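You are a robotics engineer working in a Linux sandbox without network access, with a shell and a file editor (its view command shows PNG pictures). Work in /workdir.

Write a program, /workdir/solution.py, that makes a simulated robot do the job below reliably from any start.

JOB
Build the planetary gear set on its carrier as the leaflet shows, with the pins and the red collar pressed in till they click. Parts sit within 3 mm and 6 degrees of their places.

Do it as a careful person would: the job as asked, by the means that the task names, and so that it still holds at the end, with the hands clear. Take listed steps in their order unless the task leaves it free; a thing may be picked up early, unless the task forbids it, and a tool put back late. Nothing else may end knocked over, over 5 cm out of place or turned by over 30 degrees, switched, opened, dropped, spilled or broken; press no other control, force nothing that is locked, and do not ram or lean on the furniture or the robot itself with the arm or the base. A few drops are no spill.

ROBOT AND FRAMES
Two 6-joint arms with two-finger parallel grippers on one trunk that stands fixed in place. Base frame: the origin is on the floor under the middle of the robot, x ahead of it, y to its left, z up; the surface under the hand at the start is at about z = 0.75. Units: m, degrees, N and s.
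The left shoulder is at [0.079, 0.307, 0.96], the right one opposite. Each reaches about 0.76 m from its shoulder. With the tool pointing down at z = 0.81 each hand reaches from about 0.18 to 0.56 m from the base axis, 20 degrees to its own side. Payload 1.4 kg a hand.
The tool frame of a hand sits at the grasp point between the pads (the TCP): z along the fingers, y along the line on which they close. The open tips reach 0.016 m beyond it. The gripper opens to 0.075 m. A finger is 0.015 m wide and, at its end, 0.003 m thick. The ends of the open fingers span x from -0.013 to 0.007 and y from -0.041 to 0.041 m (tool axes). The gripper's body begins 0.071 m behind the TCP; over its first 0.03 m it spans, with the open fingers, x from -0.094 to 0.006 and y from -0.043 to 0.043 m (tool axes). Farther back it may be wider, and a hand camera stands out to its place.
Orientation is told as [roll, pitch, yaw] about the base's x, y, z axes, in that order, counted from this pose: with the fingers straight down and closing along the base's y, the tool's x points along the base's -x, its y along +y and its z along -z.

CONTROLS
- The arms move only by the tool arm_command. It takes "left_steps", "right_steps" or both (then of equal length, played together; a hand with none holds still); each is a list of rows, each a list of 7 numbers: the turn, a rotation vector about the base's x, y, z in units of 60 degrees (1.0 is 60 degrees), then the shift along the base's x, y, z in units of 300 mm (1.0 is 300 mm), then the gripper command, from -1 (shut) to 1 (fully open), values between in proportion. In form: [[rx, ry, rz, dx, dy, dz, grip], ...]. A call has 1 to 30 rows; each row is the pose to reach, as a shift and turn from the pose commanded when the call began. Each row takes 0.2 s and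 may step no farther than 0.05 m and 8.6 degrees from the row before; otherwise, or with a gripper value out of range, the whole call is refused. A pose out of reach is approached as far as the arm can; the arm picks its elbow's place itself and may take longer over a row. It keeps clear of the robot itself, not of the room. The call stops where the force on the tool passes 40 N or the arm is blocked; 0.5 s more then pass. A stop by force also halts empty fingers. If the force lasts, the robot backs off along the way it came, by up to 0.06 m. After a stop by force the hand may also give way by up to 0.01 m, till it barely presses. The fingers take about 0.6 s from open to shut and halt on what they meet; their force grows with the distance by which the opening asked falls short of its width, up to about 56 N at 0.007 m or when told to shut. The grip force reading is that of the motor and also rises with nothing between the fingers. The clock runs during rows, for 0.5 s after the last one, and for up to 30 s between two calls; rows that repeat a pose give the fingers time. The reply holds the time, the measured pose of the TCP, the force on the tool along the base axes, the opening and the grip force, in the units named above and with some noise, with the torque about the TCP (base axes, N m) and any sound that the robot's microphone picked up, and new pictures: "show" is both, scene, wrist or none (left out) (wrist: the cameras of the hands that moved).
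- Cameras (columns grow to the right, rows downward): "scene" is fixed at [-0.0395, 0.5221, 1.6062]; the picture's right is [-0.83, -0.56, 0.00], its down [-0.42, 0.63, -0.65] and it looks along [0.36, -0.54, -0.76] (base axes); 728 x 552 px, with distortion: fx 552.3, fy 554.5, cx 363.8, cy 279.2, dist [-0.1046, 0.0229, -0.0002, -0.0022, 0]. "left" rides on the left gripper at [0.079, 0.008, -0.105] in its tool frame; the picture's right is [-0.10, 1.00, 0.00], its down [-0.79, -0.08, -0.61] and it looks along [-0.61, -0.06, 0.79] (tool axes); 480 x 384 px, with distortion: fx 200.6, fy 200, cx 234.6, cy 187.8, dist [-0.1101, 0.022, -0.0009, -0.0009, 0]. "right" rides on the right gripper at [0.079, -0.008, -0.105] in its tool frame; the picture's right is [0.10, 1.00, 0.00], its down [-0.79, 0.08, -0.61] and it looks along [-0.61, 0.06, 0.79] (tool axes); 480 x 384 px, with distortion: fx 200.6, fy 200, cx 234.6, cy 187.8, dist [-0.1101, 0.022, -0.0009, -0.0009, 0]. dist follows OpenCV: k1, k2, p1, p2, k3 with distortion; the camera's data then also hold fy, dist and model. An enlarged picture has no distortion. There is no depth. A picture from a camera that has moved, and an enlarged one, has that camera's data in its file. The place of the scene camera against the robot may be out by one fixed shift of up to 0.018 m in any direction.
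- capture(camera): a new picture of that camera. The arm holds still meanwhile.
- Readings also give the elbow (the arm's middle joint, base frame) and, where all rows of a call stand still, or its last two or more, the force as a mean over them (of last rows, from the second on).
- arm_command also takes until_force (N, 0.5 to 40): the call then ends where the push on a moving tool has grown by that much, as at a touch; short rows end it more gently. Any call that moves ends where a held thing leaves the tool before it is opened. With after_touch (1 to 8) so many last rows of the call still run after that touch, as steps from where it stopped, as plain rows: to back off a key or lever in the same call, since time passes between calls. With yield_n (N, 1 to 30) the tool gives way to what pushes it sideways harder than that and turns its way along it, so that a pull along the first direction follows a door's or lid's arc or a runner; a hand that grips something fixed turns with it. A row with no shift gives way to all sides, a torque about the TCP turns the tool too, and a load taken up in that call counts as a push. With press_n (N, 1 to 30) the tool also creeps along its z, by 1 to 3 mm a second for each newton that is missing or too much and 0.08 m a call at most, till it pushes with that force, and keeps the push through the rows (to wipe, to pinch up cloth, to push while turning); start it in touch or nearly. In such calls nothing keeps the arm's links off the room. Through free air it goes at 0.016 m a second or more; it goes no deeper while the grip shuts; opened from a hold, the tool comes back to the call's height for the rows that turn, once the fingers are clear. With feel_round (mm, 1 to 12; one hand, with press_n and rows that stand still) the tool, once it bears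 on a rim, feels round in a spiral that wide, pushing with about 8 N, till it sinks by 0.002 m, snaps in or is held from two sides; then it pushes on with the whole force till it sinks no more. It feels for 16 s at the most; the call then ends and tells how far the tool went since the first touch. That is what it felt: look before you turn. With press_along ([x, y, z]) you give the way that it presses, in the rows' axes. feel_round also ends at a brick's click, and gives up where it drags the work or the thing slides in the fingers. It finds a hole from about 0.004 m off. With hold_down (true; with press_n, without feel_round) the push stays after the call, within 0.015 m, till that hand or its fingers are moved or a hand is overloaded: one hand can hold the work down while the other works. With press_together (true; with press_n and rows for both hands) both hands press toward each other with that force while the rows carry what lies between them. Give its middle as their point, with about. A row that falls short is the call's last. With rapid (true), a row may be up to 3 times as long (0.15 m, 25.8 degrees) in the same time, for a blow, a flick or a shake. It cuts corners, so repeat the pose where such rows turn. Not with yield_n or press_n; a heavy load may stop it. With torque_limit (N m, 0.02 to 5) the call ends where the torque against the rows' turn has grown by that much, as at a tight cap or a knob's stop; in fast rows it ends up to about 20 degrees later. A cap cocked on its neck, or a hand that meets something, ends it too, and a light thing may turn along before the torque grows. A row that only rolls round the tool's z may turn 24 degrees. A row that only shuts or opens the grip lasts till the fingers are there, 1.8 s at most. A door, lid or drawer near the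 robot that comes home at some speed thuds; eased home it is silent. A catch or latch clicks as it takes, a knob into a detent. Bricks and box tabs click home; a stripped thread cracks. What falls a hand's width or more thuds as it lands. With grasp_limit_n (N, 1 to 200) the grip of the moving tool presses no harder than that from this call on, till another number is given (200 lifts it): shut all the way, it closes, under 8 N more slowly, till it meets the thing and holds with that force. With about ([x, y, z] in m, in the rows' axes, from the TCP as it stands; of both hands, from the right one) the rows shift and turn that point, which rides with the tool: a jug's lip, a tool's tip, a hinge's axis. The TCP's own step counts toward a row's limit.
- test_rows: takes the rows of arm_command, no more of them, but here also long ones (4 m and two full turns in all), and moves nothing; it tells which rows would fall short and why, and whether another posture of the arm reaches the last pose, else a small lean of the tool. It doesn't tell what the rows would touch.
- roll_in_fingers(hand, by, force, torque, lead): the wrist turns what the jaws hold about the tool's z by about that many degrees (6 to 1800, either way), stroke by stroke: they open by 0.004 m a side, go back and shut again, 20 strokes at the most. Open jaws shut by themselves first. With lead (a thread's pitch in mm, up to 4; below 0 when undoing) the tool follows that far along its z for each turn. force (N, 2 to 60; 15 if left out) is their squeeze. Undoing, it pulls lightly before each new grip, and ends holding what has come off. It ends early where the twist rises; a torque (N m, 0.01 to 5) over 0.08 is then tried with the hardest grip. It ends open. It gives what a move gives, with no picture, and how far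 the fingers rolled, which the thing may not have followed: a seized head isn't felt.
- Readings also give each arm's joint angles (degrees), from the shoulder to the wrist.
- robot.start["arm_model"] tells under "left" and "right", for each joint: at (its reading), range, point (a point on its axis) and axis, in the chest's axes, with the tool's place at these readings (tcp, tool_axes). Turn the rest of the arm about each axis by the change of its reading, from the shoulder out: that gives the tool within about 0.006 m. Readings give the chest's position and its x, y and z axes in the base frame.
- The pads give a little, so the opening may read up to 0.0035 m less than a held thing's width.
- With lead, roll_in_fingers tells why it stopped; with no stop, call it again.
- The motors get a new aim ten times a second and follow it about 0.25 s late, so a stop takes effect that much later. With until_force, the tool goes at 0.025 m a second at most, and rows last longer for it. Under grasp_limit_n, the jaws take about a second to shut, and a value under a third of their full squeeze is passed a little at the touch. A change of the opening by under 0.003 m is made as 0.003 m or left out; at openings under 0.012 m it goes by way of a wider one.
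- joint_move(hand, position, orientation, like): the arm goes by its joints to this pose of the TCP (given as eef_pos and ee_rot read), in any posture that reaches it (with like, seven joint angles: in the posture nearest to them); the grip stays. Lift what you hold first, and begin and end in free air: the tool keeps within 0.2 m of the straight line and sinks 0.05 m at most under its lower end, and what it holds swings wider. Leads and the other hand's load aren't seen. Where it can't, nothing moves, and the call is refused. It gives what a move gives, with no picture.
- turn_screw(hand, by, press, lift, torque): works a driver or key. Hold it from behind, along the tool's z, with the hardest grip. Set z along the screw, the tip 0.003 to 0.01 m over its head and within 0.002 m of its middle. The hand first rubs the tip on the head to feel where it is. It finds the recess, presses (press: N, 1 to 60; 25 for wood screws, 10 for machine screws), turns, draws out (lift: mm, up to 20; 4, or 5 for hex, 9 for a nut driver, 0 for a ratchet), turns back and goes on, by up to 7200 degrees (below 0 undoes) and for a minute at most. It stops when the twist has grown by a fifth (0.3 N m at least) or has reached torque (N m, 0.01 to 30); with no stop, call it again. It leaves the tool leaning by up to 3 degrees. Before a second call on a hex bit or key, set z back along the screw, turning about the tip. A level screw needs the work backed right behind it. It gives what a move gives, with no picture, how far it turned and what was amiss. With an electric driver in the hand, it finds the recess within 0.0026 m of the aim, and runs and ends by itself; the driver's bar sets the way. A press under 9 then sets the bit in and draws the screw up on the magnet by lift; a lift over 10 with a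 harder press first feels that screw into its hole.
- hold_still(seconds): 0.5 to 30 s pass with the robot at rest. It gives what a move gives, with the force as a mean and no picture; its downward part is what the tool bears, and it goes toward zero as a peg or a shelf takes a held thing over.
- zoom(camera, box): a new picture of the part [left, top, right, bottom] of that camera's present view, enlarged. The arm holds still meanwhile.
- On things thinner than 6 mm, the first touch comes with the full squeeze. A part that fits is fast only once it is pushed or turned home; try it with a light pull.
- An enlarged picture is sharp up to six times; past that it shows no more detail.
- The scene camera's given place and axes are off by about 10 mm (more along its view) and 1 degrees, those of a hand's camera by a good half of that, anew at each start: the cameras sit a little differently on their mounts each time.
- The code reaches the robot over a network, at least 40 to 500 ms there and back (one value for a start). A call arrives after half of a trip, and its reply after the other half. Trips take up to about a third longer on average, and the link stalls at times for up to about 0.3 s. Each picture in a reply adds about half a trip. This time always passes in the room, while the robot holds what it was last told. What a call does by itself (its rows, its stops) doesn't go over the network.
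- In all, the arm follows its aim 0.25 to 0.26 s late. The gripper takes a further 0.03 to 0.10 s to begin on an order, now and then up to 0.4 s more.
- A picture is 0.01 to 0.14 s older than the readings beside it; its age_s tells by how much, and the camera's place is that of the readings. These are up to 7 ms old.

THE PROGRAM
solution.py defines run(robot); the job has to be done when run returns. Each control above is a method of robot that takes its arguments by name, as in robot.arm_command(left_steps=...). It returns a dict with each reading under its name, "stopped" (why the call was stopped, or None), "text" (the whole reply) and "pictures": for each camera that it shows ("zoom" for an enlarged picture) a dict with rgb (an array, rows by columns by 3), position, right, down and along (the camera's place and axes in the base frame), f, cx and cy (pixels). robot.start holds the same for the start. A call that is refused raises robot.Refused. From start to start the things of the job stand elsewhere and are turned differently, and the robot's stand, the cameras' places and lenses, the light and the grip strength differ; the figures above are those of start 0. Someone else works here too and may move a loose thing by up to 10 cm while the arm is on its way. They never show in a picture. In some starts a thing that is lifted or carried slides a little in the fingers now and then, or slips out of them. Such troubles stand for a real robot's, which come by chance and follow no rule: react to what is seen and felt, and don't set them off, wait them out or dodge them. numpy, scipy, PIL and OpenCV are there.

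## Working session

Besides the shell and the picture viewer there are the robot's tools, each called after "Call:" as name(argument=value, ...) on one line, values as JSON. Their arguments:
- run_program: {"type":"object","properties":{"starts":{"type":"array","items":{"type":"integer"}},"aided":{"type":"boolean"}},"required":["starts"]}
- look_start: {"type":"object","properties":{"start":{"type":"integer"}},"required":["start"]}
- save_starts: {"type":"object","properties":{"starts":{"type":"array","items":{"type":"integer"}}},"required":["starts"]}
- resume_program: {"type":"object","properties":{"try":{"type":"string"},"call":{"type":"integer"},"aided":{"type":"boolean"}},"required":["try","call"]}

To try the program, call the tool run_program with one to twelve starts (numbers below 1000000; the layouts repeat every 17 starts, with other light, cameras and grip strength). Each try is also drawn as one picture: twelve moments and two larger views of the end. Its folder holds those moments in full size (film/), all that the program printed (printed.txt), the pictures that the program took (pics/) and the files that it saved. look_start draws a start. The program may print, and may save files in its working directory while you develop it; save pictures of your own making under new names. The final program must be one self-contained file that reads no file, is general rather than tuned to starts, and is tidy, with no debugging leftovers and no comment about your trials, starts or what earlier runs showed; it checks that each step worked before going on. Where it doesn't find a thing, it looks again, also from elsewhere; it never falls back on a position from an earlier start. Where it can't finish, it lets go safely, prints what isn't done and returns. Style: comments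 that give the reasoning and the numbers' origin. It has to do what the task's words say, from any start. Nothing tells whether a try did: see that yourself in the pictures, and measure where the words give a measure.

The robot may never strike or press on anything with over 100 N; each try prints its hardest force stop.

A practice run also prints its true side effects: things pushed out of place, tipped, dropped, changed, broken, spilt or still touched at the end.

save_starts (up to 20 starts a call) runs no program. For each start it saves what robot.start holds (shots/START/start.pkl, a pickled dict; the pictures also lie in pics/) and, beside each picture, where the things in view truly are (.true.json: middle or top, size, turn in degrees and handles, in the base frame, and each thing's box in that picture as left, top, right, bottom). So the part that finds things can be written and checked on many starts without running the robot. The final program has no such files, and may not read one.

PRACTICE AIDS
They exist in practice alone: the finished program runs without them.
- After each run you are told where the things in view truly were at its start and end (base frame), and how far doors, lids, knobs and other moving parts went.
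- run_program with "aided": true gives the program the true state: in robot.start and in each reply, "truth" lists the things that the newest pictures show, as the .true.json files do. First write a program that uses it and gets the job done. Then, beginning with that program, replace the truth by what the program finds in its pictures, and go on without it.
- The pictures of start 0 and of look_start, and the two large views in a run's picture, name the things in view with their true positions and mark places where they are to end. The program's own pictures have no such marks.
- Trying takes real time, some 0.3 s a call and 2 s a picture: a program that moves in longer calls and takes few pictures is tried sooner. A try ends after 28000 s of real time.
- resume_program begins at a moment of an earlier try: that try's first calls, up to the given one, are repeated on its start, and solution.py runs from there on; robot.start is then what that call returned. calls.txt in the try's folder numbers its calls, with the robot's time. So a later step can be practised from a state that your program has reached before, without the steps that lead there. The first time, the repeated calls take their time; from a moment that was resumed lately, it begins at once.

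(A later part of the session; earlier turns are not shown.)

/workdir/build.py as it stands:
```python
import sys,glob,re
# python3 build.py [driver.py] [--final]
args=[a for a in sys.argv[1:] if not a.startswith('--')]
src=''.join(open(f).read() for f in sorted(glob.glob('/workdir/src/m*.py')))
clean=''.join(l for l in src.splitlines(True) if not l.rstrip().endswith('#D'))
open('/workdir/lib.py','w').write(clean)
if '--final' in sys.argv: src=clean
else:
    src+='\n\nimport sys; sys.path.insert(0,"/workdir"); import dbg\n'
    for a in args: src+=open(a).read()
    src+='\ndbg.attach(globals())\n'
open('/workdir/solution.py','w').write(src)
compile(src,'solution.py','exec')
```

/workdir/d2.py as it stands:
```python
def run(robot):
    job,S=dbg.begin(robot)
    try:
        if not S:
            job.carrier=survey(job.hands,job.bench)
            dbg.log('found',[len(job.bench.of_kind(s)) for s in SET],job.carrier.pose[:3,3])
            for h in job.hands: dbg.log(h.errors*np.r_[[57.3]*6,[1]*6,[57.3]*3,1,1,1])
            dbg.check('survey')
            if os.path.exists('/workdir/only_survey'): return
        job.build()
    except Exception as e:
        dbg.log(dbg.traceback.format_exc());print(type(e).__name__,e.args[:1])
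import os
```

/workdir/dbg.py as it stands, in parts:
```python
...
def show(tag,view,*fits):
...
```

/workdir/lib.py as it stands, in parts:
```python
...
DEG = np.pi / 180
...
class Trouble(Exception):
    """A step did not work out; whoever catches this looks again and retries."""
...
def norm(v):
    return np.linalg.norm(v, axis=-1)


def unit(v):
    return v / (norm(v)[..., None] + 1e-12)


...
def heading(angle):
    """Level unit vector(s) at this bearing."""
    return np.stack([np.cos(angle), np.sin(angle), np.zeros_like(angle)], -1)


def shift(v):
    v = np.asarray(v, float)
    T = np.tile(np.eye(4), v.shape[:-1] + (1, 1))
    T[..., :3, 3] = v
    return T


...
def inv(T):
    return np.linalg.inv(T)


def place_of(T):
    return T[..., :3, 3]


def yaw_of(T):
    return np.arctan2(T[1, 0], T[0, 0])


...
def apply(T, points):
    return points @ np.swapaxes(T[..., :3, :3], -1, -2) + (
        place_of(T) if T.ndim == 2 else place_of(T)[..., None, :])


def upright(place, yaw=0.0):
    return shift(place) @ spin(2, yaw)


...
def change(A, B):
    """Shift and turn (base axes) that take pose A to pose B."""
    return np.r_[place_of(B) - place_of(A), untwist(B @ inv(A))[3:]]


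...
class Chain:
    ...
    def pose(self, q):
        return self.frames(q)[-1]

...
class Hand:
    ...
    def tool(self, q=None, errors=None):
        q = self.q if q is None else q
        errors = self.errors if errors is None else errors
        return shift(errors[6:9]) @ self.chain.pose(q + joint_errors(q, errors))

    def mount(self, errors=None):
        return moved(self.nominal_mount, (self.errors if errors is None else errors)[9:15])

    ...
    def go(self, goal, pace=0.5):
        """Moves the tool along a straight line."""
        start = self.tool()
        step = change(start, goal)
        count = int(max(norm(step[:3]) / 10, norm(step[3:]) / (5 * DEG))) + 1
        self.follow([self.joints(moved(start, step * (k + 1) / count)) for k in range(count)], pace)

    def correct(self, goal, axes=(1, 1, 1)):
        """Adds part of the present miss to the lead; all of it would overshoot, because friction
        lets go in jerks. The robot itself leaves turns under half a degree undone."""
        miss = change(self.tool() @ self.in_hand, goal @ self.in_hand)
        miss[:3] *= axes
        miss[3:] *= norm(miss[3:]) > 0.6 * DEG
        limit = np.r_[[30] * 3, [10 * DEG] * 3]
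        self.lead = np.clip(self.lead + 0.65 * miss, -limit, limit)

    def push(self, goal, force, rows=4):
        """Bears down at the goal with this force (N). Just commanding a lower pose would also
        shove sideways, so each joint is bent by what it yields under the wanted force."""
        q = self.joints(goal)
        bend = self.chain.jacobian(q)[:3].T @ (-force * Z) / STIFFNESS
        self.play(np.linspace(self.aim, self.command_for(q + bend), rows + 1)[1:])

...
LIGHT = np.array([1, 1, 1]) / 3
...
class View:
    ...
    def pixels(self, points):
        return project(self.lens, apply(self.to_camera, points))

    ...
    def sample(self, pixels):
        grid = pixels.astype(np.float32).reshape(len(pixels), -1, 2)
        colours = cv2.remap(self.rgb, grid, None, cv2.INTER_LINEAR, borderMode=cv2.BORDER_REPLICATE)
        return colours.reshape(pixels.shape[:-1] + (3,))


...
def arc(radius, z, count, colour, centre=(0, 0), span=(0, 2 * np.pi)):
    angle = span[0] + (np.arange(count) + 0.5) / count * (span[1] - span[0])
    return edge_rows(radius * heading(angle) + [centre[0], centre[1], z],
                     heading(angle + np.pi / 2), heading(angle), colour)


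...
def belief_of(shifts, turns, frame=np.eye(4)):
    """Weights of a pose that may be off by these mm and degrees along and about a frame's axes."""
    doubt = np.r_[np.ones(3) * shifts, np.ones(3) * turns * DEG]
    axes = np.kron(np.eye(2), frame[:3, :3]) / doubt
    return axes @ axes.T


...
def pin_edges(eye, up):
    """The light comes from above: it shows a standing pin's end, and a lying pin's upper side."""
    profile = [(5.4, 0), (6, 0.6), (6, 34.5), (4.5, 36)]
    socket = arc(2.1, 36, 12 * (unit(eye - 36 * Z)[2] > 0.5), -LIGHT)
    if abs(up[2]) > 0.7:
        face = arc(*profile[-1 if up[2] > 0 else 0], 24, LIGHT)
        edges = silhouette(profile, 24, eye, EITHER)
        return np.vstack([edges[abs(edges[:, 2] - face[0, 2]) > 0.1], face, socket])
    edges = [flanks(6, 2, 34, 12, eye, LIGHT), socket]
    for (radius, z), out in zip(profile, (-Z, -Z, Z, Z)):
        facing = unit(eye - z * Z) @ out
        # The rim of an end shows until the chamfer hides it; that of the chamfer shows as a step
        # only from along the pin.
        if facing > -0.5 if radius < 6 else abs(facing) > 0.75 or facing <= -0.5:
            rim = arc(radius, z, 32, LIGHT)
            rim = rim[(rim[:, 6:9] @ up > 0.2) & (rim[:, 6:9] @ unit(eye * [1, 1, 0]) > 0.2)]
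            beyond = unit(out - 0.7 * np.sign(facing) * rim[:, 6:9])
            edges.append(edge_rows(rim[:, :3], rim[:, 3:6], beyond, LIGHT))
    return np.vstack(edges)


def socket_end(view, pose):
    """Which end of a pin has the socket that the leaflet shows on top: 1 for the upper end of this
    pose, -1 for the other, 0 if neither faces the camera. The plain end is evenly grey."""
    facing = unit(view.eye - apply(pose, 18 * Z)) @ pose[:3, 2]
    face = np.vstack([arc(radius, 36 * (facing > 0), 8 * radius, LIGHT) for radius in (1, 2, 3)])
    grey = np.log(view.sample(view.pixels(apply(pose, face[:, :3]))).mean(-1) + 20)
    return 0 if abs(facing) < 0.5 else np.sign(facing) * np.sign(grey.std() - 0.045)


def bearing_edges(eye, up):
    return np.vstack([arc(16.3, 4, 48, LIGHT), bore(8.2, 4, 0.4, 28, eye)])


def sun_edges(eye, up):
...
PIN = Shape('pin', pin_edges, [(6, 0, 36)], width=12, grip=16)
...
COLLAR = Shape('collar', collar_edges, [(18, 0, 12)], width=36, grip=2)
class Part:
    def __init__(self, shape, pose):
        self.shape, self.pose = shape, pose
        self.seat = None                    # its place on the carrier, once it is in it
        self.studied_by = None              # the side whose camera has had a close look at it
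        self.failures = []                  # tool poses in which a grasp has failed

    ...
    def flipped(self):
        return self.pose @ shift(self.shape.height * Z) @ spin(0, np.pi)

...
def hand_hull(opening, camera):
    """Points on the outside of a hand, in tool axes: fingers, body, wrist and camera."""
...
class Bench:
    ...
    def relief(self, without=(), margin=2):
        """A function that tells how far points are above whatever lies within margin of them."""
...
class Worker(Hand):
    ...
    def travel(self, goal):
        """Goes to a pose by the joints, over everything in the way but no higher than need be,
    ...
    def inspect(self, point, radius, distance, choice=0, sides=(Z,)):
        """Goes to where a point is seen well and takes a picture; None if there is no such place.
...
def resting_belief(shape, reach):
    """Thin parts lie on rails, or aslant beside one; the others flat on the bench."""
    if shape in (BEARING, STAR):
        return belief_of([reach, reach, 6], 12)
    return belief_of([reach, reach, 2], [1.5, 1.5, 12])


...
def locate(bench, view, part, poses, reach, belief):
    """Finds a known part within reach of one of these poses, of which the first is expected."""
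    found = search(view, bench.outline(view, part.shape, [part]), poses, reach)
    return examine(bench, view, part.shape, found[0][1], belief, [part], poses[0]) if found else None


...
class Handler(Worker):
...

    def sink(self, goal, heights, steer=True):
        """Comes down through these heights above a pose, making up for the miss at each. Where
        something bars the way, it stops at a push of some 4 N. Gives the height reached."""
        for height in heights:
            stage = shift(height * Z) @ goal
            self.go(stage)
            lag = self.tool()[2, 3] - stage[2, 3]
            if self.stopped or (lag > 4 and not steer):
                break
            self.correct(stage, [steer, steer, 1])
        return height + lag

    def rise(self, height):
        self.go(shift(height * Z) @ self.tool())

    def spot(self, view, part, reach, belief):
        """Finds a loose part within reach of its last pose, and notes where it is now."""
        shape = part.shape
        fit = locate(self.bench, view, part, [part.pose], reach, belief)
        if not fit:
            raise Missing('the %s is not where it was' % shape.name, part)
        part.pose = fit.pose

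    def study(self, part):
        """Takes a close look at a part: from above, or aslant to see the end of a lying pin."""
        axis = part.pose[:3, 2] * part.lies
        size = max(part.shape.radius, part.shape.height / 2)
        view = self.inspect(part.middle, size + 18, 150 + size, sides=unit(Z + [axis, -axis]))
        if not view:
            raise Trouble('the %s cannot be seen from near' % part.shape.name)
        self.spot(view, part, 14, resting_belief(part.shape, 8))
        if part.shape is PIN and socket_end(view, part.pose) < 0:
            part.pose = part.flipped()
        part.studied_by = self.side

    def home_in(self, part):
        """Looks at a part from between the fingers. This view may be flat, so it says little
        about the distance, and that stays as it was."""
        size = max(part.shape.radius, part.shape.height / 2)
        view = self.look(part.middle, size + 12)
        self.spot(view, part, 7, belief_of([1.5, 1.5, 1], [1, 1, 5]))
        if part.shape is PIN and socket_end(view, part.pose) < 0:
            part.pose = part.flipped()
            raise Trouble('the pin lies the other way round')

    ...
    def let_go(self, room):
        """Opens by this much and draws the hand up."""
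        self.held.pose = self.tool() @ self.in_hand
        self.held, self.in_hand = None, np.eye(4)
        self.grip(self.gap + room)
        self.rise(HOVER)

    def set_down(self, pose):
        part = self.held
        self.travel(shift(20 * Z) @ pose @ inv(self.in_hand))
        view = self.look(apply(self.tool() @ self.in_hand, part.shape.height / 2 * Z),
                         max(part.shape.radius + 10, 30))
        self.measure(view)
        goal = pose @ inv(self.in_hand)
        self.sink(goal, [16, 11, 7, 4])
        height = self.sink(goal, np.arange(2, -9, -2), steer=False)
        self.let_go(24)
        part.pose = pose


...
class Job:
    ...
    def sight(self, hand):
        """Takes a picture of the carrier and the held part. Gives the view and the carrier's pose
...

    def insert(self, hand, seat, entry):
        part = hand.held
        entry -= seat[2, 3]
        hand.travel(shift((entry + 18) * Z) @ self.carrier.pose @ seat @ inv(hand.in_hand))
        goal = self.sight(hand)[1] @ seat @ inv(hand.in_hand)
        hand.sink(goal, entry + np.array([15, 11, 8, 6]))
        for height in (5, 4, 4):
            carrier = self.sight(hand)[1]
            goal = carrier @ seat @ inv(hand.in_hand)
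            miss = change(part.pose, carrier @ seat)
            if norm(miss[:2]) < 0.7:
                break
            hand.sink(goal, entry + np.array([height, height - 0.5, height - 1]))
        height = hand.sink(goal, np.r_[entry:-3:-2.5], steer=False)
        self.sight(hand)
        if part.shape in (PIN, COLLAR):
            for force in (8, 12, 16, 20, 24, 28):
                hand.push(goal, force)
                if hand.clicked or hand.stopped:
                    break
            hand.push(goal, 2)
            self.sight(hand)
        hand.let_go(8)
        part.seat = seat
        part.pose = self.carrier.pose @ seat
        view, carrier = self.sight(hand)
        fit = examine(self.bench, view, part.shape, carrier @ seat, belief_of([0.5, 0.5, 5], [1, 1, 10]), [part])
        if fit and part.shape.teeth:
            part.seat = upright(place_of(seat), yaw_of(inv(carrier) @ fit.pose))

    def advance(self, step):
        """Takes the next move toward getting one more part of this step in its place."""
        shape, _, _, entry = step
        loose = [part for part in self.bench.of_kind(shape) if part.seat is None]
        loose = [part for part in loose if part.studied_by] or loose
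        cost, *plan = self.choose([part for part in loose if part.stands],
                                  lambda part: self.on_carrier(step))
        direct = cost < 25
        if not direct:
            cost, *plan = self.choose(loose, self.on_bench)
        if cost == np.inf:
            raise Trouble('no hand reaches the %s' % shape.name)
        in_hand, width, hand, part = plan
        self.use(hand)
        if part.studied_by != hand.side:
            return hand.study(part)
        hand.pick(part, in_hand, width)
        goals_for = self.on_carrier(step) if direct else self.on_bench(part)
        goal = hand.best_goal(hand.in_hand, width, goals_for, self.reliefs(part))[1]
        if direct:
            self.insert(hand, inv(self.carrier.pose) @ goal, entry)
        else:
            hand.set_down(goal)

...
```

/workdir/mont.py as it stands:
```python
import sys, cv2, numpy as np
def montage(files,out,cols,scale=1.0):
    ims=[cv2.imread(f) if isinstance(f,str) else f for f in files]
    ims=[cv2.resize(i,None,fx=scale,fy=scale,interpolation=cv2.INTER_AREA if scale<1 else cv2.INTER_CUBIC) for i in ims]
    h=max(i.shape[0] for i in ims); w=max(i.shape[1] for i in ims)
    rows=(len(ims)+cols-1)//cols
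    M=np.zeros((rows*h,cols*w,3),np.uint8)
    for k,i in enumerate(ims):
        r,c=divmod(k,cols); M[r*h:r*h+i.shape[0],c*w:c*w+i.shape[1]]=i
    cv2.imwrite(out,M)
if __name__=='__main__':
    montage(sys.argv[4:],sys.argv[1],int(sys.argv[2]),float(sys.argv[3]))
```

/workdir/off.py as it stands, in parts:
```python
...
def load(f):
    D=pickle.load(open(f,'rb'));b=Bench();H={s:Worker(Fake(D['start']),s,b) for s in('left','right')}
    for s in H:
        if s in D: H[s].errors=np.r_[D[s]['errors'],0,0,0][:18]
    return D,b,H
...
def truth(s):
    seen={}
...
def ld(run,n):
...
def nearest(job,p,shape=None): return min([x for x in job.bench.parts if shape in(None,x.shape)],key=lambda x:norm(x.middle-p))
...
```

```bash
cd /workdir && ./lg 021 320 341 'CHECK|options|held|carrier' | cut -c1-150; ./lg 021 434 455 'CHECK|options|held|carrier' | cut -c1-150; python3 - <<'E'
import glob
from mont import montage
F=[glob.glob(f'runs/021_start16/d/{n:04d}_*.jpg')[0] for n in (129,195,237,354,465,467)]
montage(F,'v/a.png',3,.6)
E
```

```text
 322    sink 23.00 [-1.3 0.4 -2.9 -0.2 -0.1 0.2] [-1.0 -1.7 -0.9] 10.60
 323    sink 19.00 [-1.6 0.0 -1.0 -0.4 0.0 0.2] [-0.8 -0.1 -0.7] 10.60
 324    sink 16.00 [-1.4 0.2 -0.9 -0.4 0.1 0.3] [-0.5 -0.5 0.2] 10.60
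 325    sink 14.00 [-0.5 0.8 0.2 -0.4 0.1 0.3] [-0.7 -0.9 0.6] 10.60
 326 miss [-1.2 0.4 14.2 -0.9 0.7 0.2]
 327    sink 13.00 [1.2 1.9 -0.7 -0.4 0.2 0.2] [0.6 -0.1 -0.4] 10.60
 328    sink 12.50 [0.2 1.4 -1.1 -0.4 0.3 0.2] [1.0 -0.2 -0.4] 10.60
 329    sink 12.00 [-0.3 0.1 -1.4 -0.5 0.4 0.2] [1.7 0.2 -1.0] 10.60
 330 miss [-1.3 0.3 10.8 -0.5 0.7 0.2]
 331    sink 12.00 [-0.6 -0.6 -1.5 -0.3 0.4 0.2] [0.4 1.1 -1.1] 10.60
 332    sink 11.50 [-0.6 -0.6 -0.9 -0.3 0.4 0.2] [-0.6 0.5 -1.1] 10.60
 333    sink 11.00 [-0.3 -0.5 -0.2 -0.3 0.3 0.2] [-0.4 0.0 -0.5] 10.60
 334 miss [-0.7 -0.6 11.1 -0.3 0.3 0.1]
 335    sink 12.00 [0.3 -0.0 -0.5 -0.3 0.1 0.2] [-0.2 0.2 -1.1] 10.60
 336    sink 11.50 [0.4 0.0 0.1 -0.3 0.1 0.2] [-0.6 0.0 -0.9] 10.60
 337    sink 11.00 [0.5 0.1 0.6 -0.3 0.1 0.2] [-0.6 -0.3 -0.7] 10.60
 338    sink 8.00 [1.6 0.9 3.7 -0.1 -0.1 0.2] [0.1 -0.2 -0.1] 10.60
 339    sink 5.50 [2.5 1.3 3.0 0.0 -0.4 0.2] [-0.2 1.1 0.4] 10.60
 340    sink 3.00 [2.5 1.3 5.0 0.0 -0.4 0.2] [0.0 -1.2 3.6] 10.60
 340 reached 8.02 entry 8.00
 435    sink 23.00 [-0.8 -4.4 -0.8 0.2 -0.0 -0.2] [0.7 0.0 -0.3] 10.60
 436    sink 19.00 [-0.5 -1.6 -0.8 0.3 -0.0 -0.1] [-0.4 -0.7 -0.7] 10.60
 437    sink 16.00 [-0.7 -0.6 -0.2 0.2 0.0 -0.1] [-0.8 -0.6 -1.2] 10.60
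 438    sink 14.00 [-0.4 -0.2 -0.5 0.2 0.1 -0.1] [-0.4 -0.5 -0.8] 10.60
 439 miss [-2.3 -0.0 14.4 0.1 0.0 -0.0]
 440    sink 13.00 [-1.5 -0.1 -1.6 -0.1 0.2 0.0] [-0.5 -0.8 -0.6] 10.60
 441    sink 12.50 [-1.4 -0.1 -1.0 -0.1 0.2 -0.0] [-0.8 -0.2 0.3] 10.60
 442    sink 12.00 [1.7 1.2 0.4 0.0 -0.0 0.0] [-1.4 0.1 -0.3] 10.60
 443 miss [0.2 0.9 13.0 0.0 -0.0 0.0]
 444    sink 12.00 [2.0 1.2 0.4 -0.1 -0.1 0.1] [0.3 0.0 0.3] 10.60
 445    sink 11.50 [0.1 0.6 -1.1 -0.1 0.1 0.1] [0.1 0.1 0.0] 10.60
 446    sink 11.00 [-0.7 -0.0 -1.0 -0.3 0.3 0.0] [1.0 0.0 -0.1] 10.60
 447 miss [-2.9 -0.3 10.3 0.1 0.1 -0.0]
 448    sink 12.00 [-1.1 -0.0 -0.1 -0.0 0.2 0.0] [-1.8 -1.3 -0.9] 10.60
 449    sink 11.50 [0.4 0.6 1.2 0.0 0.1 0.0] [-0.9 0.5 -1.4] 10.60
 450    sink 11.00 [0.5 0.6 1.2 0.0 0.1 0.1] [-0.2 -0.1 0.8] 10.60
 451    sink 8.00 [1.1 0.7 2.6 0.1 -0.1 0.0] [0.3 0.5 0.3] 10.60
 452    sink 5.50 [1.4 0.8 2.0 0.1 -0.2 -0.0] [-1.0 0.0 3.1] 10.60
 453    sink 3.00 [1.4 0.9 4.2 0.1 -0.2 -0.0] [-0.3 -0.9 4.5] 10.60
 453 reached 7.16 entry 8.00
 455 push 8 [0.5 -0.4 2.2 -0.2 -0.2 0.1] [2.1 0.1 10.9] False
```

View /workdir/v/a.png

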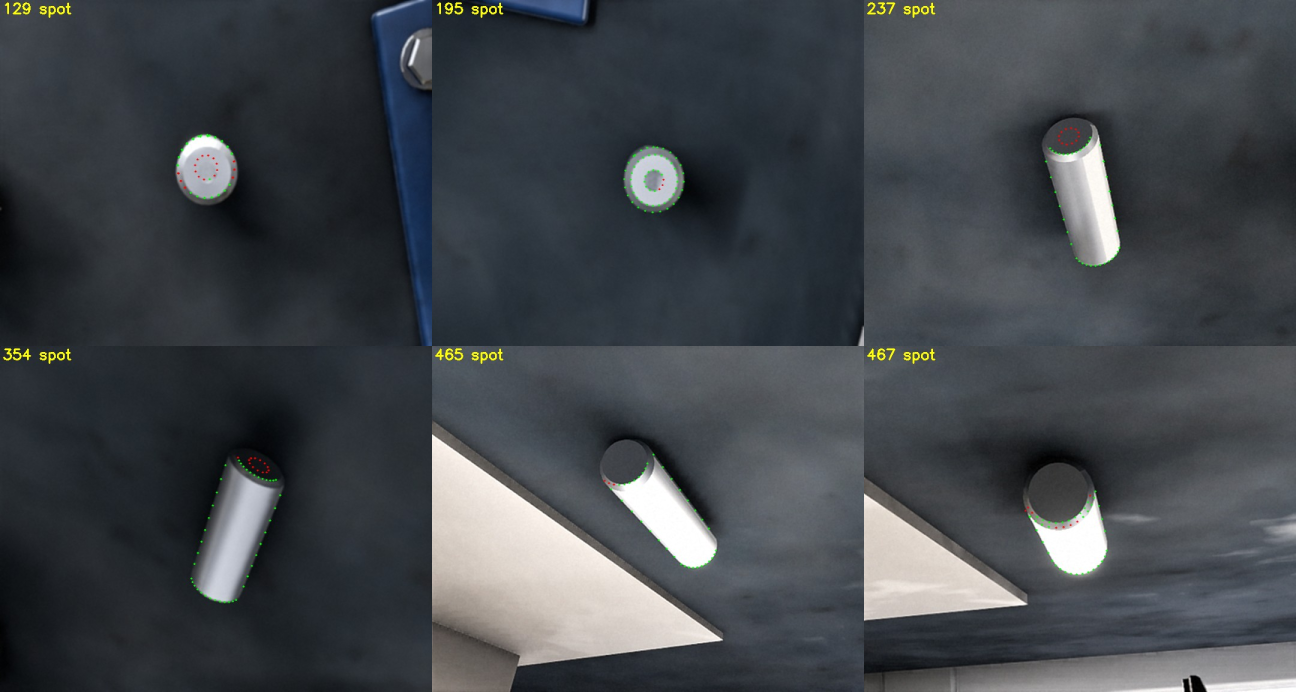

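```bash
cd /workdir && cat off.py o10.py mont.py | head -90; python3 - <<'E'
import pickle,cv2,numpy as np
ims=[]
for n in (237,465,467,241,97,354):
    side,q,gap,lens,target,S=pickle.load(open(f'runs/021_start16/d/{n:04d}.pkl','rb'))
    im=lens['rgb'][...,::-1];h,w=im.shape[:2]
    c=im[h//2-110:h//2+110,w//2-110:w//2+110]
    ims.append(cv2.resize(c,None,fx=2,fy=2,interpolation=cv2.INTER_CUBIC))
cv2.imwrite('v/a.png',np.vstack([np.hstack(ims[:3]),np.hstack(ims[3:])]))
E
```

```text
# offline helpers
import pickle,glob,json,re,cv2,numpy as np
from lib import *
from mont import montage
np.set_printoptions(precision=2,suppress=True,linewidth=170)
class Fake:
    def __init__(s,start): s.start=start
def mkview(hands,d):
    h=hands[d[0]];h.q=d[1];h.gap=d[2];v=View(d[3],h,d[4] if len(d)>4 else None)
    if v.target is None:
        r=v.pose[:3,:3]@[(240-d[3]['cx'])/d[3]['f'],(192-d[3]['cy'])/d[3]['f'],1];v.target=v.eye+r*(760-v.eye[2])/r[2]
    return v
def load(f):
    D=pickle.load(open(f,'rb'));b=Bench();H={s:Worker(Fake(D['start']),s,b) for s in('left','right')}
    for s in H:
        if s in D: H[s].errors=np.r_[D[s]['errors'],0,0,0][:18]
    return D,b,H
NAMES={'pinion pin':PIN,'planet pinion':PINION,'centre gear':SUN,'ring gear':RING,'lock collar':COLLAR,'needle thrust bearing':BEARING,'star plate':STAR}
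def truth(s):
    seen={}
    for f in sorted(glob.glob(f'/workdir/shots/{s%17}/**/*.true.json',recursive=True)):
        for t in json.load(open(f))['things']:
            if t['name'] in NAMES: seen[(t['name'],tuple(t['centre']))]=(NAMES[t['name']],np.array(t['centre'])*1000,t)
    L=list(seen.values());sp=[t for t in L if t[0] is STAR][0][1]
    return L,np.array([sp[0]+155,sp[1]-36,782])
def draw(v,E=None,T=None,s=2,im=None,agree=None,col=(0,255,0)):
    if im is None: im=cv2.resize(v.lens['rgb'][...,::-1],None,fx=s,fy=s,interpolation=cv2.INTER_CUBIC)
    if E is not None:
      for i,u in enumerate((v.pixels(apply(T,E[:,:3]))+.5)*s-.5):
        if abs(u).max()<1e4: cv2.circle(im,(int(u[0]*16),int(u[1]*16)),18,col if agree is None or agree[i]>.3 else (0,0,255),-1,cv2.LINE_AA,4)
    return im
def drawfit(f,s=2,im=None): return draw(f.view,f.edges,f.pose,s,im,f.agree)
def fitdims(make,p0,free,items,its=4,doubt=(20,20,20,.2,.2,.2)):
    """items: [view,pose]; make(p)->edges(eye)"""
    p=np.array(p0,float)
    for it in range(its):
        H=1e-3*np.eye(len(free));g=0;fits=[]
        for item in items:
            v,T=item[:2];db=item[2] if len(item)>2 else doubt
            def ol(T,p=None):
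                E=make(P if p is None else p)(apply(inv(T),v.eye));return E[~v.behind_fingers(apply(T,E[:,:3]))]
            P=p;f=refine(v,ol,T,db,prior=item[3] if len(item)>3 else None);item[1]=T=f.pose;fits.append(f);E=f.edges
            if len(E)<10: continue
            found,n,w=trace(v,E,T,3);X_=apply(T,E[:,:3]);u=v.pixels(X_);r=((found-u)*n).sum(1)
            Jt=np.stack([((v.pixels(X_+.01*e)-u)*n).sum(1)/.01 for e in np.eye(3)],1);J=np.c_[Jt,np.cross(X_-place_of(T),Jt)];Jp=[]
            for k in free:
                E2=ol(T,p+1e-3*np.eye(len(p))[k]);j=norm(E[:,None,:3]-E2[None,:,:3]).argmin(1);d=((v.pixels(apply(T,E2[j,:3]))-u)*n).sum(1)/1e-3;Jp.append(np.where(abs(d)<100,d,0))
            Jp=np.array(Jp).T;W=w/(1+(r/1.5)**2);B=np.diag(1/np.array(db)**2)
            Jp=Jp-J@np.linalg.solve((J.T*W)@J+B,(J.T*W)@Jp);H=H+(Jp.T*W)@Jp;g=g+(Jp.T*W)@r
        p[free]+=np.linalg.solve(H,g)
    return p,np.sqrt(np.diag(np.linalg.inv(H))),fits
def cropfit(f,size=330,rad=None):
    u=f.view.pixels(apply(f.pose,f.edges[:,:3])) if len(f.edges) else np.array([[0,0],[480,384.]]);c=(u.max(0)+u.min(0))/2;w=(u.max(0)-u.min(0)).max()*.75+8;s=size/(2*w)
    im=cv2.warpAffine(f.view.lens['rgb'][...,::-1].copy(),np.array([[s,0,-(c[0]-w)*s],[0,s,-(c[1]-w)*s]]),(size,size),flags=cv2.INTER_CUBIC)
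    if len(f.edges):
      for a,q in zip(f.agree,(u-c+w)*s): cv2.circle(im,(int(q[0]*16),int(q[1]*16)),16,(0,255,0) if a>.3 else (0,0,255),-1,cv2.LINE_AA,4)
    return im
def drawmap(b,s=.8):
    im=np.dstack([(b.clutter*255/290)*(b.clutter>22),b.bare*90+(b.clutter==TRAY)*60,((b.clutter>0)&(b.clutter<=22))*200]).astype(np.uint8)
    im[b.clutter>22]+=np.array([0,0,60],np.uint8)
    for p in b.parts:
        for r in p.rims(): im[b.footprint(r)]={PIN:(255,255,255),PINION:(0,255,255),SUN:(255,255,0),RING:(255,0,255)}.get(p.shape,(160,160,160))
    return cv2.resize(im[100:500,80:700][::-1,::-1],None,fx=s,fy=s,interpolation=cv2.INTER_AREA)
import lib,dbg
def ld(run,n):
    d=glob.glob(f'/workdir/runs/{run}*')[0];S=pickle.load(open(sorted(glob.glob(d+'/ck_*.pkl'))[0],'rb'));job=Job(Fake(S['start']));dbg.restore(job,S,vars(lib))
    side,q,gap,lens,target,S=pickle.load(open(d+'/d/%04d.pkl'%n,'rb'));dbg.restore(job,S,vars(lib));h=job.hands[side=='right'];h.q=q;h.gap=gap
    return job,h,View(lens,h,target)
def nearest(job,p,shape=None): return min([x for x in job.bench.parts if shape in(None,x.shape)],key=lambda x:norm(x.middle-p))
def crop(v,p,r,size,*fits):
    c=v.pixels(p);w=r*v.lens['f']/apply(v.to_camera,p)[2];s=size/(2*w)
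    im=cv2.warpAffine(v.lens['rgb'][...,::-1].copy(),np.array([[s,0,-(c[0]-w)*s],[0,s,-(c[1]-w)*s]]),(size,size),flags=cv2.INTER_CUBIC)
    for f in fits:
      if f is not None and len(f.edges):
        for a,q in zip(f.agree,(v.pixels(apply(f.pose,f.edges[:,:3]))-c+w)*s): cv2.circle(im,(int(q[0]*16),int(q[1]*16)),18,(0,255,0) if a>.3 else (0,0,255),-1,cv2.LINE_AA,4)
    return im
def label(im,t): cv2.putText(im,t,(3,14),0,.5,(0,255,255));return im
from off import *
ims=[]
for n in (95,103,110,198,114,202,125,213,128,134,141,149,175,178):
    job,h,v=ld('019',n);p=h.held or nearest(job,v.target,PIN)
    if n==178:p=job.seated(PIN)[0]
    T=v.tool@h.in_hand if h.held else p.pose
    r=search(v,job.bench.outline(v,PIN,[p]),[T],7)[0]
    f=refine(v,job.bench.outline(v,PIN,[p]),r[1],belief_of([1.5,1.5,1],2),T)
    ims.append(label(crop(v,apply(f.pose,18*Z),20,220,f),'%d %.2f %.2f %d'%(n,r[0],f.support,len(f.edges))))
montage(ims,'v/a.png',7)
import sys, cv2, numpy as np
def montage(files,out,cols,scale=1.0):
    ims=[cv2.imread(f) if isinstance(f,str) else f for f in files]
```

View /workdir/v/a.png

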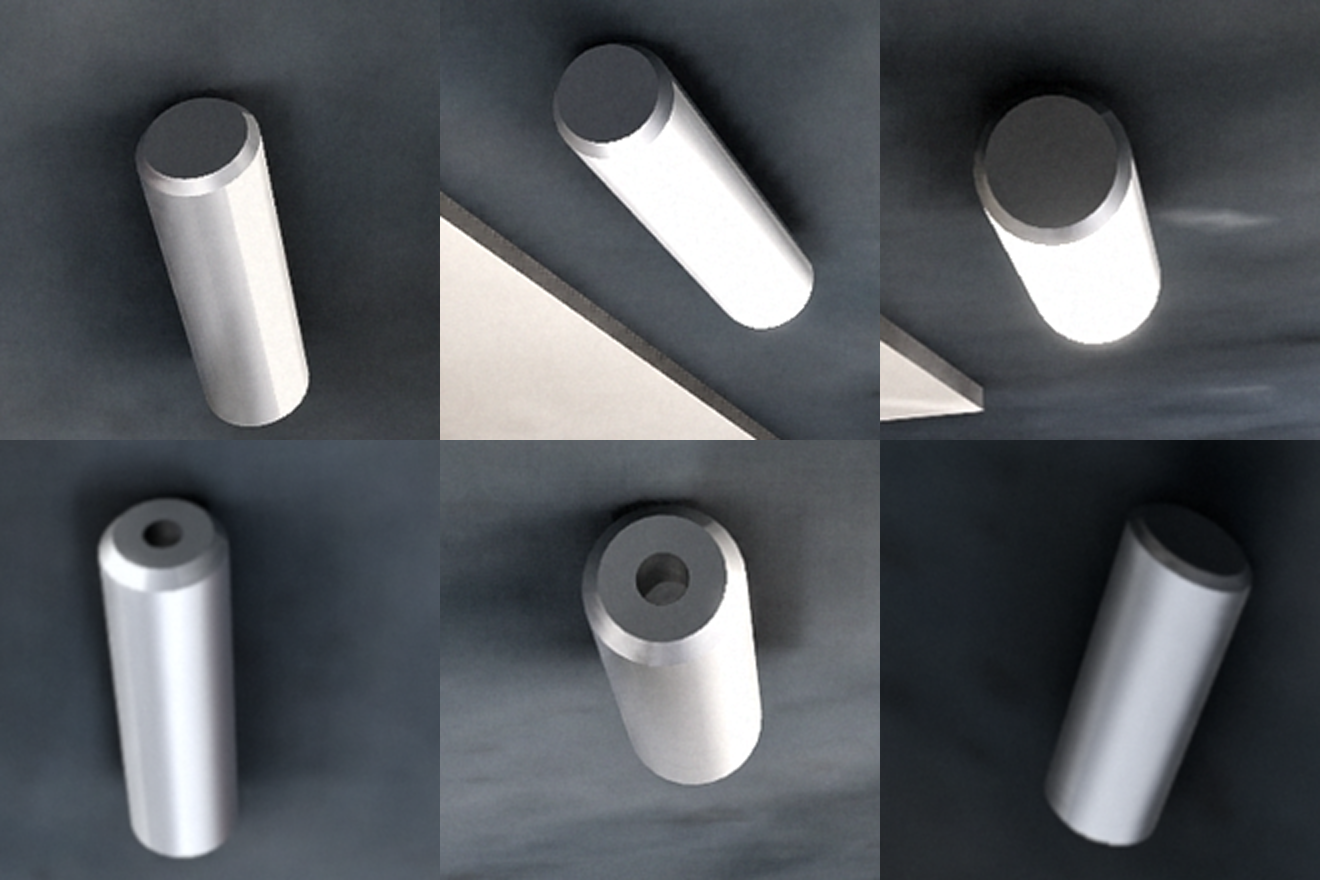

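```bash
cd /workdir && python3 - <<'E'
import re
def sub(f,a,b,n=1):
    s=open(f).read();assert a in s,(f,a);open(f,'w').write(s.replace(a,b) if n==0 else s.replace(a,b,n))
open('ed.py','w').write('''def sub(f,a,b):
    import glob
    f=glob.glob('/workdir/src/%s*'%f)[0];s=open(f).read();assert s.count(a)==1,(f,s.count(a),a);open(f,'w').write(s.replace(a,b))
def between(f,a,b,new):
    import glob
    f=glob.glob('/workdir/src/%s*'%f)[0];s=open(f).read();i=s.index(a);j=s.index(b,i+1) if b else len(s);open(f,'w').write(s[:i]+new+s[j:])
''')
from ed import *
sub('m4','profile = [(5.4, 0), (6, 0.6), (6, 34.5), (4.5, 36)]','profile = [(5, 0), (6, 1), (6, 34.5), (4.5, 36)]')
sub('m4','socket = arc(2.1, 36,','socket = arc(2, 36,')
between('m4','def socket_end','def bearing_edges','''def socket_end(view, pose):
    """Which end of a pin has the socket that the leaflet shows on top: 1 for the upper end of this
    pose, -1 for the other, 0 if this view doesn't tell. The plain end varies in grey by under 3 %,
    the other by over 9 %, except from straight ahead, where the socket's wall doesn't show."""
    facing = unit(view.eye - apply(pose, 18 * Z)) @ pose[:3, 2]
    face = np.vstack([arc(radius, 36 * (facing > 0), 16, LIGHT) for radius in (0.8, 1.5, 2.6)])
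    grey = np.log(view.sample(view.pixels(apply(pose, face[:, :3]))).mean(-1) + 20)
    dbg.log('socket', facing, grey.std())  #D
    plain = grey.std() < 0.04 and abs(facing) < 0.95
    return np.sign(facing) * (abs(facing) > 0.5) * (-1 if plain else grey.std() > 0.08)


''')
between('m8','    def sink(','    def rise(','''    def sink(self, goal, heights, gently=False):
        """Comes down through these heights above a pose, making up for the miss at each. Only a
        steady descent keeps the joints' friction steady. Gently, it stops where something holds
        it back by 4 mm, which is some 4 N. Gives the height reached."""
        for height in heights:
            stage = shift(height * Z) @ goal
            self.go(stage)
            lag = self.tool()[2, 3] - stage[2, 3]
            dbg.log('   sink', height, dbg.d6(stage, self.tool()), self.force, self.gap)  #D
            if self.stopped or (gently and lag > 4):
                break
            self.correct(stage)
        return height + lag

''')
between('m8','    def study(','    def home_in(','''    def study(self, part):
        """Takes a close look at a part: from above, or aslant to see a pin's end."""
        sides = [Z]
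        if part.shape is PIN:
            sides = unit(Z + (np.outer([1, -1], part.pose[:3, 2]) if part.lies
                              else 0.6 * heading(np.arange(12) * np.pi / 6)))
        size = max(part.shape.radius, part.shape.height / 2)
        view = self.inspect(part.middle, size + 18, 150 + size, part.doubts, sides)
        if not view:
            raise Trouble('the %s cannot be seen from near' % part.shape.name)
        self.spot(view, part, 14, resting_belief(part.shape, 8))
        if part.shape is PIN:
            end = socket_end(view, part.pose)
            if not end:
                part.doubts += 1
                raise Trouble('the ends of a pin could not be told apart')
            if end < 0:
                part.pose = part.flipped()
        part.studied_by, part.doubts = self.side, 0

''')
sub('m8','''        if part.shape is PIN and socket_end(view, part.pose) < 0:
            part.pose = part.flipped()
            raise Trouble('the pin lies the other way round')
''','')
sub('m8','np.arange(2, -9, -2), steer=False)','np.arange(2, -9, -2), gently=True)')
sub('m4','''        self.failures = []  ''','''        self.doubts = 0                     # close looks in a row that left something open
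        self.failures = []  ''')
between('m2','    def correct(','        miss[3:] *=','''    def correct(self, goal):
        """Adds part of the present miss to the lead; all of it would overshoot, because friction
        lets go in jerks. The robot itself leaves turns under half a degree undone."""
        miss = change(self.tool() @ self.in_hand, goal @ self.in_hand)
''')
between('m9','    def insert(','    def advance(','''    def approach(self, hand, seat, entry):
        """Brings the held part down to 3 mm above what guides it. Gives the tool's goal."""
        for heights in ([18, 15, 12], [9, 7, 5], [3]):
            goal = self.sight(hand)[1] @ seat @ inv(hand.in_hand)
            hand.sink(goal, entry + np.array(heights))
        return goal

    def offset(self, hand, seat):
        """How far the held part is seen from its seat: sideways, and upward."""
        miss = change(self.sight(hand)[1] @ seat, hand.held.pose)
        dbg.log('miss', miss[:3], miss[3:] / DEG, dbg.truth(hand.held.middle))  #D
        return norm(miss[:2]), miss[2]

    def press_in(self, hand, goal, seat, entry):
        height = hand.sink(goal, entry + np.arange(1, -10, -2), gently=True)
        dbg.log('reached', height, 'entry', entry)  #D
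        if self.offset(hand, seat)[0] > 2:
            return False
        for force in (8, 12, 16, 20, 24):
            hand.push(goal, force)
            dbg.log('push', force, dbg.d6(goal, hand.tool()), hand.force, hand.clicked)  #D
            if hand.clicked or hand.stopped:
                break
        clicked = hand.clicked
        hand.push(goal, 2)
        dbg.log('eased', dbg.d6(goal, hand.tool()), hand.force)  #D
        self.offset(hand, seat)  #D
        return clicked

    def slide_on(self, hand, goal, seat, entry):
        above = self.bench.relief([hand.held], 2)
        floor = np.clip(-above(apply(goal, hand_hull(hand.gap + 6, hand.mount()))).min() + 1,
                        -2, entry - 7)
        heights = np.linspace(entry + 1, floor, int((entry + 1 - floor) / 2.5) + 2)
        height = hand.sink(goal, heights, gently=True)
        dbg.log('reached', height, 'entry', entry, 'floor', floor)  #D
        self.offset(hand, seat)  #D
        return height < entry - 4

    def insert(self, hand, seat, entry):
        part = hand.held
        entry -= seat[2, 3]
        dbg.log('INSERT', seat[:3, 3], dbg.tp(self.carrier.pose @ seat @ inv(hand.in_hand)))  #D
        for attempt in range(5):
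            hand.travel(shift((entry + 21) * Z) @ self.carrier.pose @ seat @ inv(hand.in_hand))
            goal = self.approach(hand, seat, entry)
            fitting = self.press_in if part.shape in (PIN, COLLAR) else self.slide_on
            if fitting(hand, goal, seat, entry):
                break
        else:
            raise Trouble('the %s does not go in' % part.shape.name)
        hand.let_go(8)
        part.seat = seat
        part.pose = self.carrier.pose @ seat
        view, carrier = self.sight(hand)
        fit = locate(self.bench, view, part, [carrier @ seat], 8, belief_of([0.5, 0.5, 5], [2, 2, 10]))
        dbg.show('seat', view, dbg.LAST)  #D
        dbg.log('SEATED', fit and fit.support, fit and dbg.d6(carrier @ seat, fit.pose), dbg.truth(part.middle))  #D
        if fit and part.shape.teeth:
            part.seat = upright(place_of(seat), yaw_of(inv(carrier) @ fit.pose))

''')
E
python3 build.py d2.py; python3 - <<'E'
import sys;sys.path.insert(0,'/workdir')
from off import *
for n in (95,129,163,195,237,241,272,354,385,465,467,97):
    job,h,v=ld('021',n);p=nearest(job,v.target,PIN)
    f=locate(job.bench,v,p,[p.pose],14,resting_belief(PIN,8))
    T=f.pose;facing = unit(v.eye - apply(T, 18 * Z)) @ T[:3, 2]
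    face = np.vstack([arc(radius, 36 * (facing > 0), 16, LIGHT) for radius in (0.8, 1.5, 2.6)])
    print(n,'%.2f'%f.support,'%.2f %.3f'%(facing,np.log(v.sample(v.pixels(apply(T, face[:, :3]))).mean(-1) + 20).std()),socket_end(v,T))
E
```

```text
95 0.95 0.72 0.294 1.0Traceback (most recent call last):
  File "<stdin>", line 6, in <module>
AttributeError: 'NoneType' object has no attribute 'pose'
```

```bash
cd /workdir && python3 - <<'E'
import sys;sys.path.insert(0,'/workdir')
from off import *
for n in (163,195,237,241,272,354,385,465,467,97):
    job,h,v=ld('021',n);p=nearest(job,v.target,PIN)
    f=locate(job.bench,v,p,[p.pose],14,resting_belief(PIN,8))
    if not f: print(n);continue
    T=f.pose;facing = unit(v.eye - apply(T, 18 * Z)) @ T[:3, 2]
    face = np.vstack([arc(radius, 36 * (facing > 0), 16, LIGHT) for radius in (0.8, 1.5, 2.6)])
    print(n,'%.2f'%f.support,'%.2f %.3f'%(facing,np.log(v.sample(v.pixels(apply(T, face[:, :3]))).mean(-1) + 20).std()),socket_end(v,T))
E
```

```text
163 0.96 0.79 0.346 1.0
195 0.95 1.00 0.152 1.0
237 0.78 0.74 0.009 -1.0
241 0.92 0.67 0.408 1.0
272 0.84 0.71 0.328 1.0
354 0.96 0.57 0.023 -1.0
385 0.91 0.68 0.332 1.0
465 0.97 -0.78 0.014 1.0
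467 0.99 -0.96 0.044 -0.0
97 0.77 0.95 0.271 1.0
```

Call:
resume_program(try="runs/017_start5", call=92, aided=true)

```text
start 5: the program ran to its end; ended at 924 s after 345 calls; force stops 0; side effects: none; picture: runs/022_start5/film.png
truly, at the start (base frame, m): needle thrust bearing middle [0.415, 0.005, 0.764], turned -87.0 degrees; centre gear middle [0.411, -0.209, 0.761], turned -42.0 degrees; planet pinion middle [0.572, 0.335, 0.76], turned -104.0 degrees; planet pinion middle [0.561, 0.23, 0.76], turned -80.0 degrees; planet pinion middle [0.502, 0.288, 0.76], turned 112.0 degrees; planet pinion middle [0.38, 0.264, 0.76], turned 17.0 degrees; ring gear middle [0.555, -0.201, 0.76], turned -145.0 degrees; star plate middle [0.405, 0.106, 0.764], turned -45.0 degrees; pinion pin middle [0.767, 0.296, 0.756], turned 158.0 degrees; pinion pin middle [0.556, 0.461, 0.756], turned -51.0 degrees; pinion pin middle [0.471, 0.367, 0.756], turned 133.0 degrees; pinion pin middle [0.354, 0.351, 0.756], turned -177.0 degrees; lock collar middle [0.485, -0.068, 0.756], turned 123.0 degrees; planet carrier middle [0.56, 0.07, 0.786], turned -90.0 degrees; bore plug middle [0.41, 0.504, 0.76], turned -90.0 degrees; bore plug middle [0.41, 0.556, 0.76], turned -90.0 degrees
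truly, at the end (base frame, m): needle thrust bearing middle [0.415, 0.005, 0.764], turned -87.0 degrees; centre gear middle [0.411, -0.209, 0.761], turned -42.0 degrees; planet pinion middle [0.572, 0.335, 0.76], turned -104.0 degrees; planet pinion middle [0.561, 0.23, 0.76], turned -80.0 degrees; planet pinion middle [0.502, 0.288, 0.76], turned 112.0 degrees; planet pinion middle [0.38, 0.264, 0.76], turned 17.0 degrees; ring gear middle [0.555, -0.201, 0.76], turned -145.0 degrees; star plate middle [0.405, 0.106, 0.764], turned -45.0 degrees; pinion pin middle [0.559, 0.104, 0.792], turned -170.0 degrees; pinion pin middle [0.525, 0.07, 0.792], turned 84.0 degrees; pinion pin middle [0.505, 0.177, 0.756], turned -172.0 degrees; pinion pin middle [0.595, 0.07, 0.792], turned 117.0 degrees; lock collar middle [0.485, -0.068, 0.756], turned 123.0 degrees; planet carrier middle [0.56, 0.07, 0.786], turned -90.0 degrees; bore plug middle [0.41, 0.504, 0.76], turned -90.0 degrees; leaflet middle [0.775, 0.013, 0.883], turned -96.0 degrees
Trouble ('the ends of a pin could not be told apart',)
```

```bash
cd /workdir && ./lg 022 0 999 'sink|CHECK|options|held|carrier|spot|lifted|^ +[~^F]' | cut -c1-130
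```

```text
  92 resumed /workdir/runs/017_start5/ck_0092_t269.1_survey.pkl 269.10
  94 socket 0.70 0.03
  94 PICK left pin [548.2 460.9 767.0 39.3 28.0 -0.0]
 108 gripped 34.70 [3.4 1.3 4.4 0.2 -0.7 -0.1]
 110 SET DOWN [499.4 176.9 769.6 -90.0 20.0 -0.0]
 121 touched 0.17
 125 socket 0.71 0.34
 125 PICK left pin [477.4 185.2 765.2 -6.1 49.0 -0.0]
 139 gripped 10.50 [1.1 0.9 -0.2 -0.2 0.1 -0.2]
 141 SET DOWN [619.2 187.6 788.7 105.0 -40.3 1.5]
 153 touched -1.49
 157 socket 0.89 0.26
 157 PICK left pin [614.4 179.2 783.3 -16.5 30.0 0.2]
 172 gripped 10.90 [-0.3 -0.3 -1.0 -0.1 -0.4 -0.0]
 174 INSERT [-35.0 0.0 -8.0] [514.1 73.2 805.8 -22.6 30.1 -0.7]
 189 reached 7.49 entry 8.00
 190 miss [-1.8 1.4 8.5] [0.5 1.8 -0.2] pinion pin [527.0 70.0 799.0] yaw 86.0 tilt 2
 205 reached 7.84 entry 8.00
 206 miss [-2.4 1.5 9.0] [0.3 2.1 -0.6] pinion pin [527.0 70.0 800.0] yaw 85.0 tilt 2
 222 reached 6.59 entry 8.00
 223 miss [-1.7 0.7 7.3] [-0.3 0.7 -0.3] pinion pin [526.0 70.0 798.0] yaw 84.0 tilt 2
 224 push 8 [-1.5 0.0 2.2 -0.0 0.4 -0.3] [-1.8 0.5 11.1] False
 225 TEXT heard: snap
 225 push 12 [-2.1 0.2 -2.0 0.1 0.8 -0.5] [0.3 0.3 14.6] True
 226 eased [-0.2 0.4 0.6 -0.1 0.3 -0.4] [1.1 -0.8 3.9]
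 227 miss [-2.0 1.1 1.3] [0.1 1.1 -0.5] pinion pin [526.0 70.0 792.0] yaw 84.0 tilt 3
 230 SEATED 0.92 [0.0 0.0 0.5 0.1 -0.4 0.0] pinion pin [525.0 70.0 792.0] yaw 84.0 tilt 1
 232 socket 0.91 0.18
 232 PICK left pin [741.7 306.6 761.0 -22.3 55.0 -0.0]
 246 gripped 10.50 [-0.1 0.5 -0.2 -0.3 0.1 -0.1]
 248 SET DOWN [495.7 175.0 791.0 -120.0 -34.5 2.1]
 259 touched 0.25
 263 socket 0.89 0.11
 263 PICK left pin [493.7 184.3 783.4 -10.0 24.4 -0.3]
 278 gripped 10.90 [-0.8 0.6 -1.1 0.1 -0.1 0.1]
 280 INSERT [0.0 35.0 -8.0] [553.8 111.6 806.1 -67.3 24.5 0.5]
 296 reached 5.90 entry 8.00
 297 miss [-0.3 0.7 6.7] [-0.1 -0.8 -0.1] pinion pin [560.0 104.0 798.0] yaw -170.0 tilt 1
 298 push 8 [-0.2 -0.4 1.9 0.0 -0.6 -0.1] [0.7 0.8 11.0] False
 299 TEXT heard: snap
 299 push 12 [-0.5 -0.3 -2.7 0.2 -0.1 -0.1] [-0.1 1.2 13.4] True
 300 eased [0.4 -1.4 0.2 -0.2 -0.3 -0.2] [3.8 -0.8 4.7]
 301 miss [-0.4 0.8 0.9] [-0.2 -0.4 -0.1] pinion pin [560.0 105.0 792.0] yaw -170.0 tilt 1
 304 SEATED 0.78 [0.0 0.0 0.5 0.8 -2.4 0.3] pinion pin [559.0 104.0 792.0] yaw -170.0 tilt 3
 306 socket -0.69 0.39
 306 PICK left pin [339.8 352.1 766.1 3.0 19.0 0.0]
 320 gripped 10.50 [-1.1 -0.3 -1.2 0.1 0.6 -0.1]
 322 SET DOWN [486.0 182.5 765.5 -15.0 17.3 -0.0]
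 333 touched -0.19
 337 socket 0.72 0.30
 337 PICK left pin [479.9 186.5 765.1 -14.5 49.0 0.0]
 351 gripped 10.50 [0.7 0.5 0.1 0.1 0.1 0.4]
 353 SET DOWN [619.3 188.0 789.5 105.0 -40.7 2.8]
 362 touched 5.21
 366 socket 0.89 0.24
 366 PICK left pin [616.0 179.0 783.3 -7.2 30.0 0.2]
 380 gripped 10.90 [0.3 -0.2 0.0 -0.5 -0.2 -0.3]
 382 INSERT [35.0 0.0 -8.0] [584.9 70.8 807.0 -7.7 29.6 0.7]
 398 reached 5.88 entry 8.00
 399 miss [0.1 -0.4 6.6] [0.0 -0.6 -0.0] pinion pin [596.0 70.0 798.0] yaw 117.0 tilt 2
 400 push 8 [-1.0 -0.2 1.2 0.1 -0.1 -0.1] [1.3 -1.4 9.2] False
 401 TEXT heard: snap
 401 push 12 [-1.7 -0.3 -3.5 0.2 0.3 -0.1] [0.0 0.0 14.3] True
 402 eased [-0.2 -0.2 -0.7 0.0 -0.3 -0.0] [1.5 -1.6 5.0]
 403 miss [-0.2 -0.4 0.3] [0.0 -0.5 0.1] pinion pin [595.0 70.0 792.0] yaw 117.0 tilt 2
 406 SEATED 0.90 [-0.0 -0.2 0.4 -0.3 -0.0 -0.0] pinion pin [595.0 70.0 792.0] yaw 117.0 tilt 1
 408 socket -0.71 0.02
 408 PICK left pin [461.1 361.6 766.3 42.8 13.0 0.0]
 422 gripped 10.50 [-0.6 -0.3 -1.3 0.0 0.4 0.3]
 424 SET DOWN [501.0 168.8 764.8 90.0 12.3 0.0]
 433 touched 2.16
 437 socket -0.71 0.07
 437 Traceback (most recent call last):
    job.build()
    self.advance(step)
    return hand.study(part)
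    raise Trouble('the ends of a pin could not be told apart')
<run_path>.Trouble: the ends of a pin could not be told apart
```

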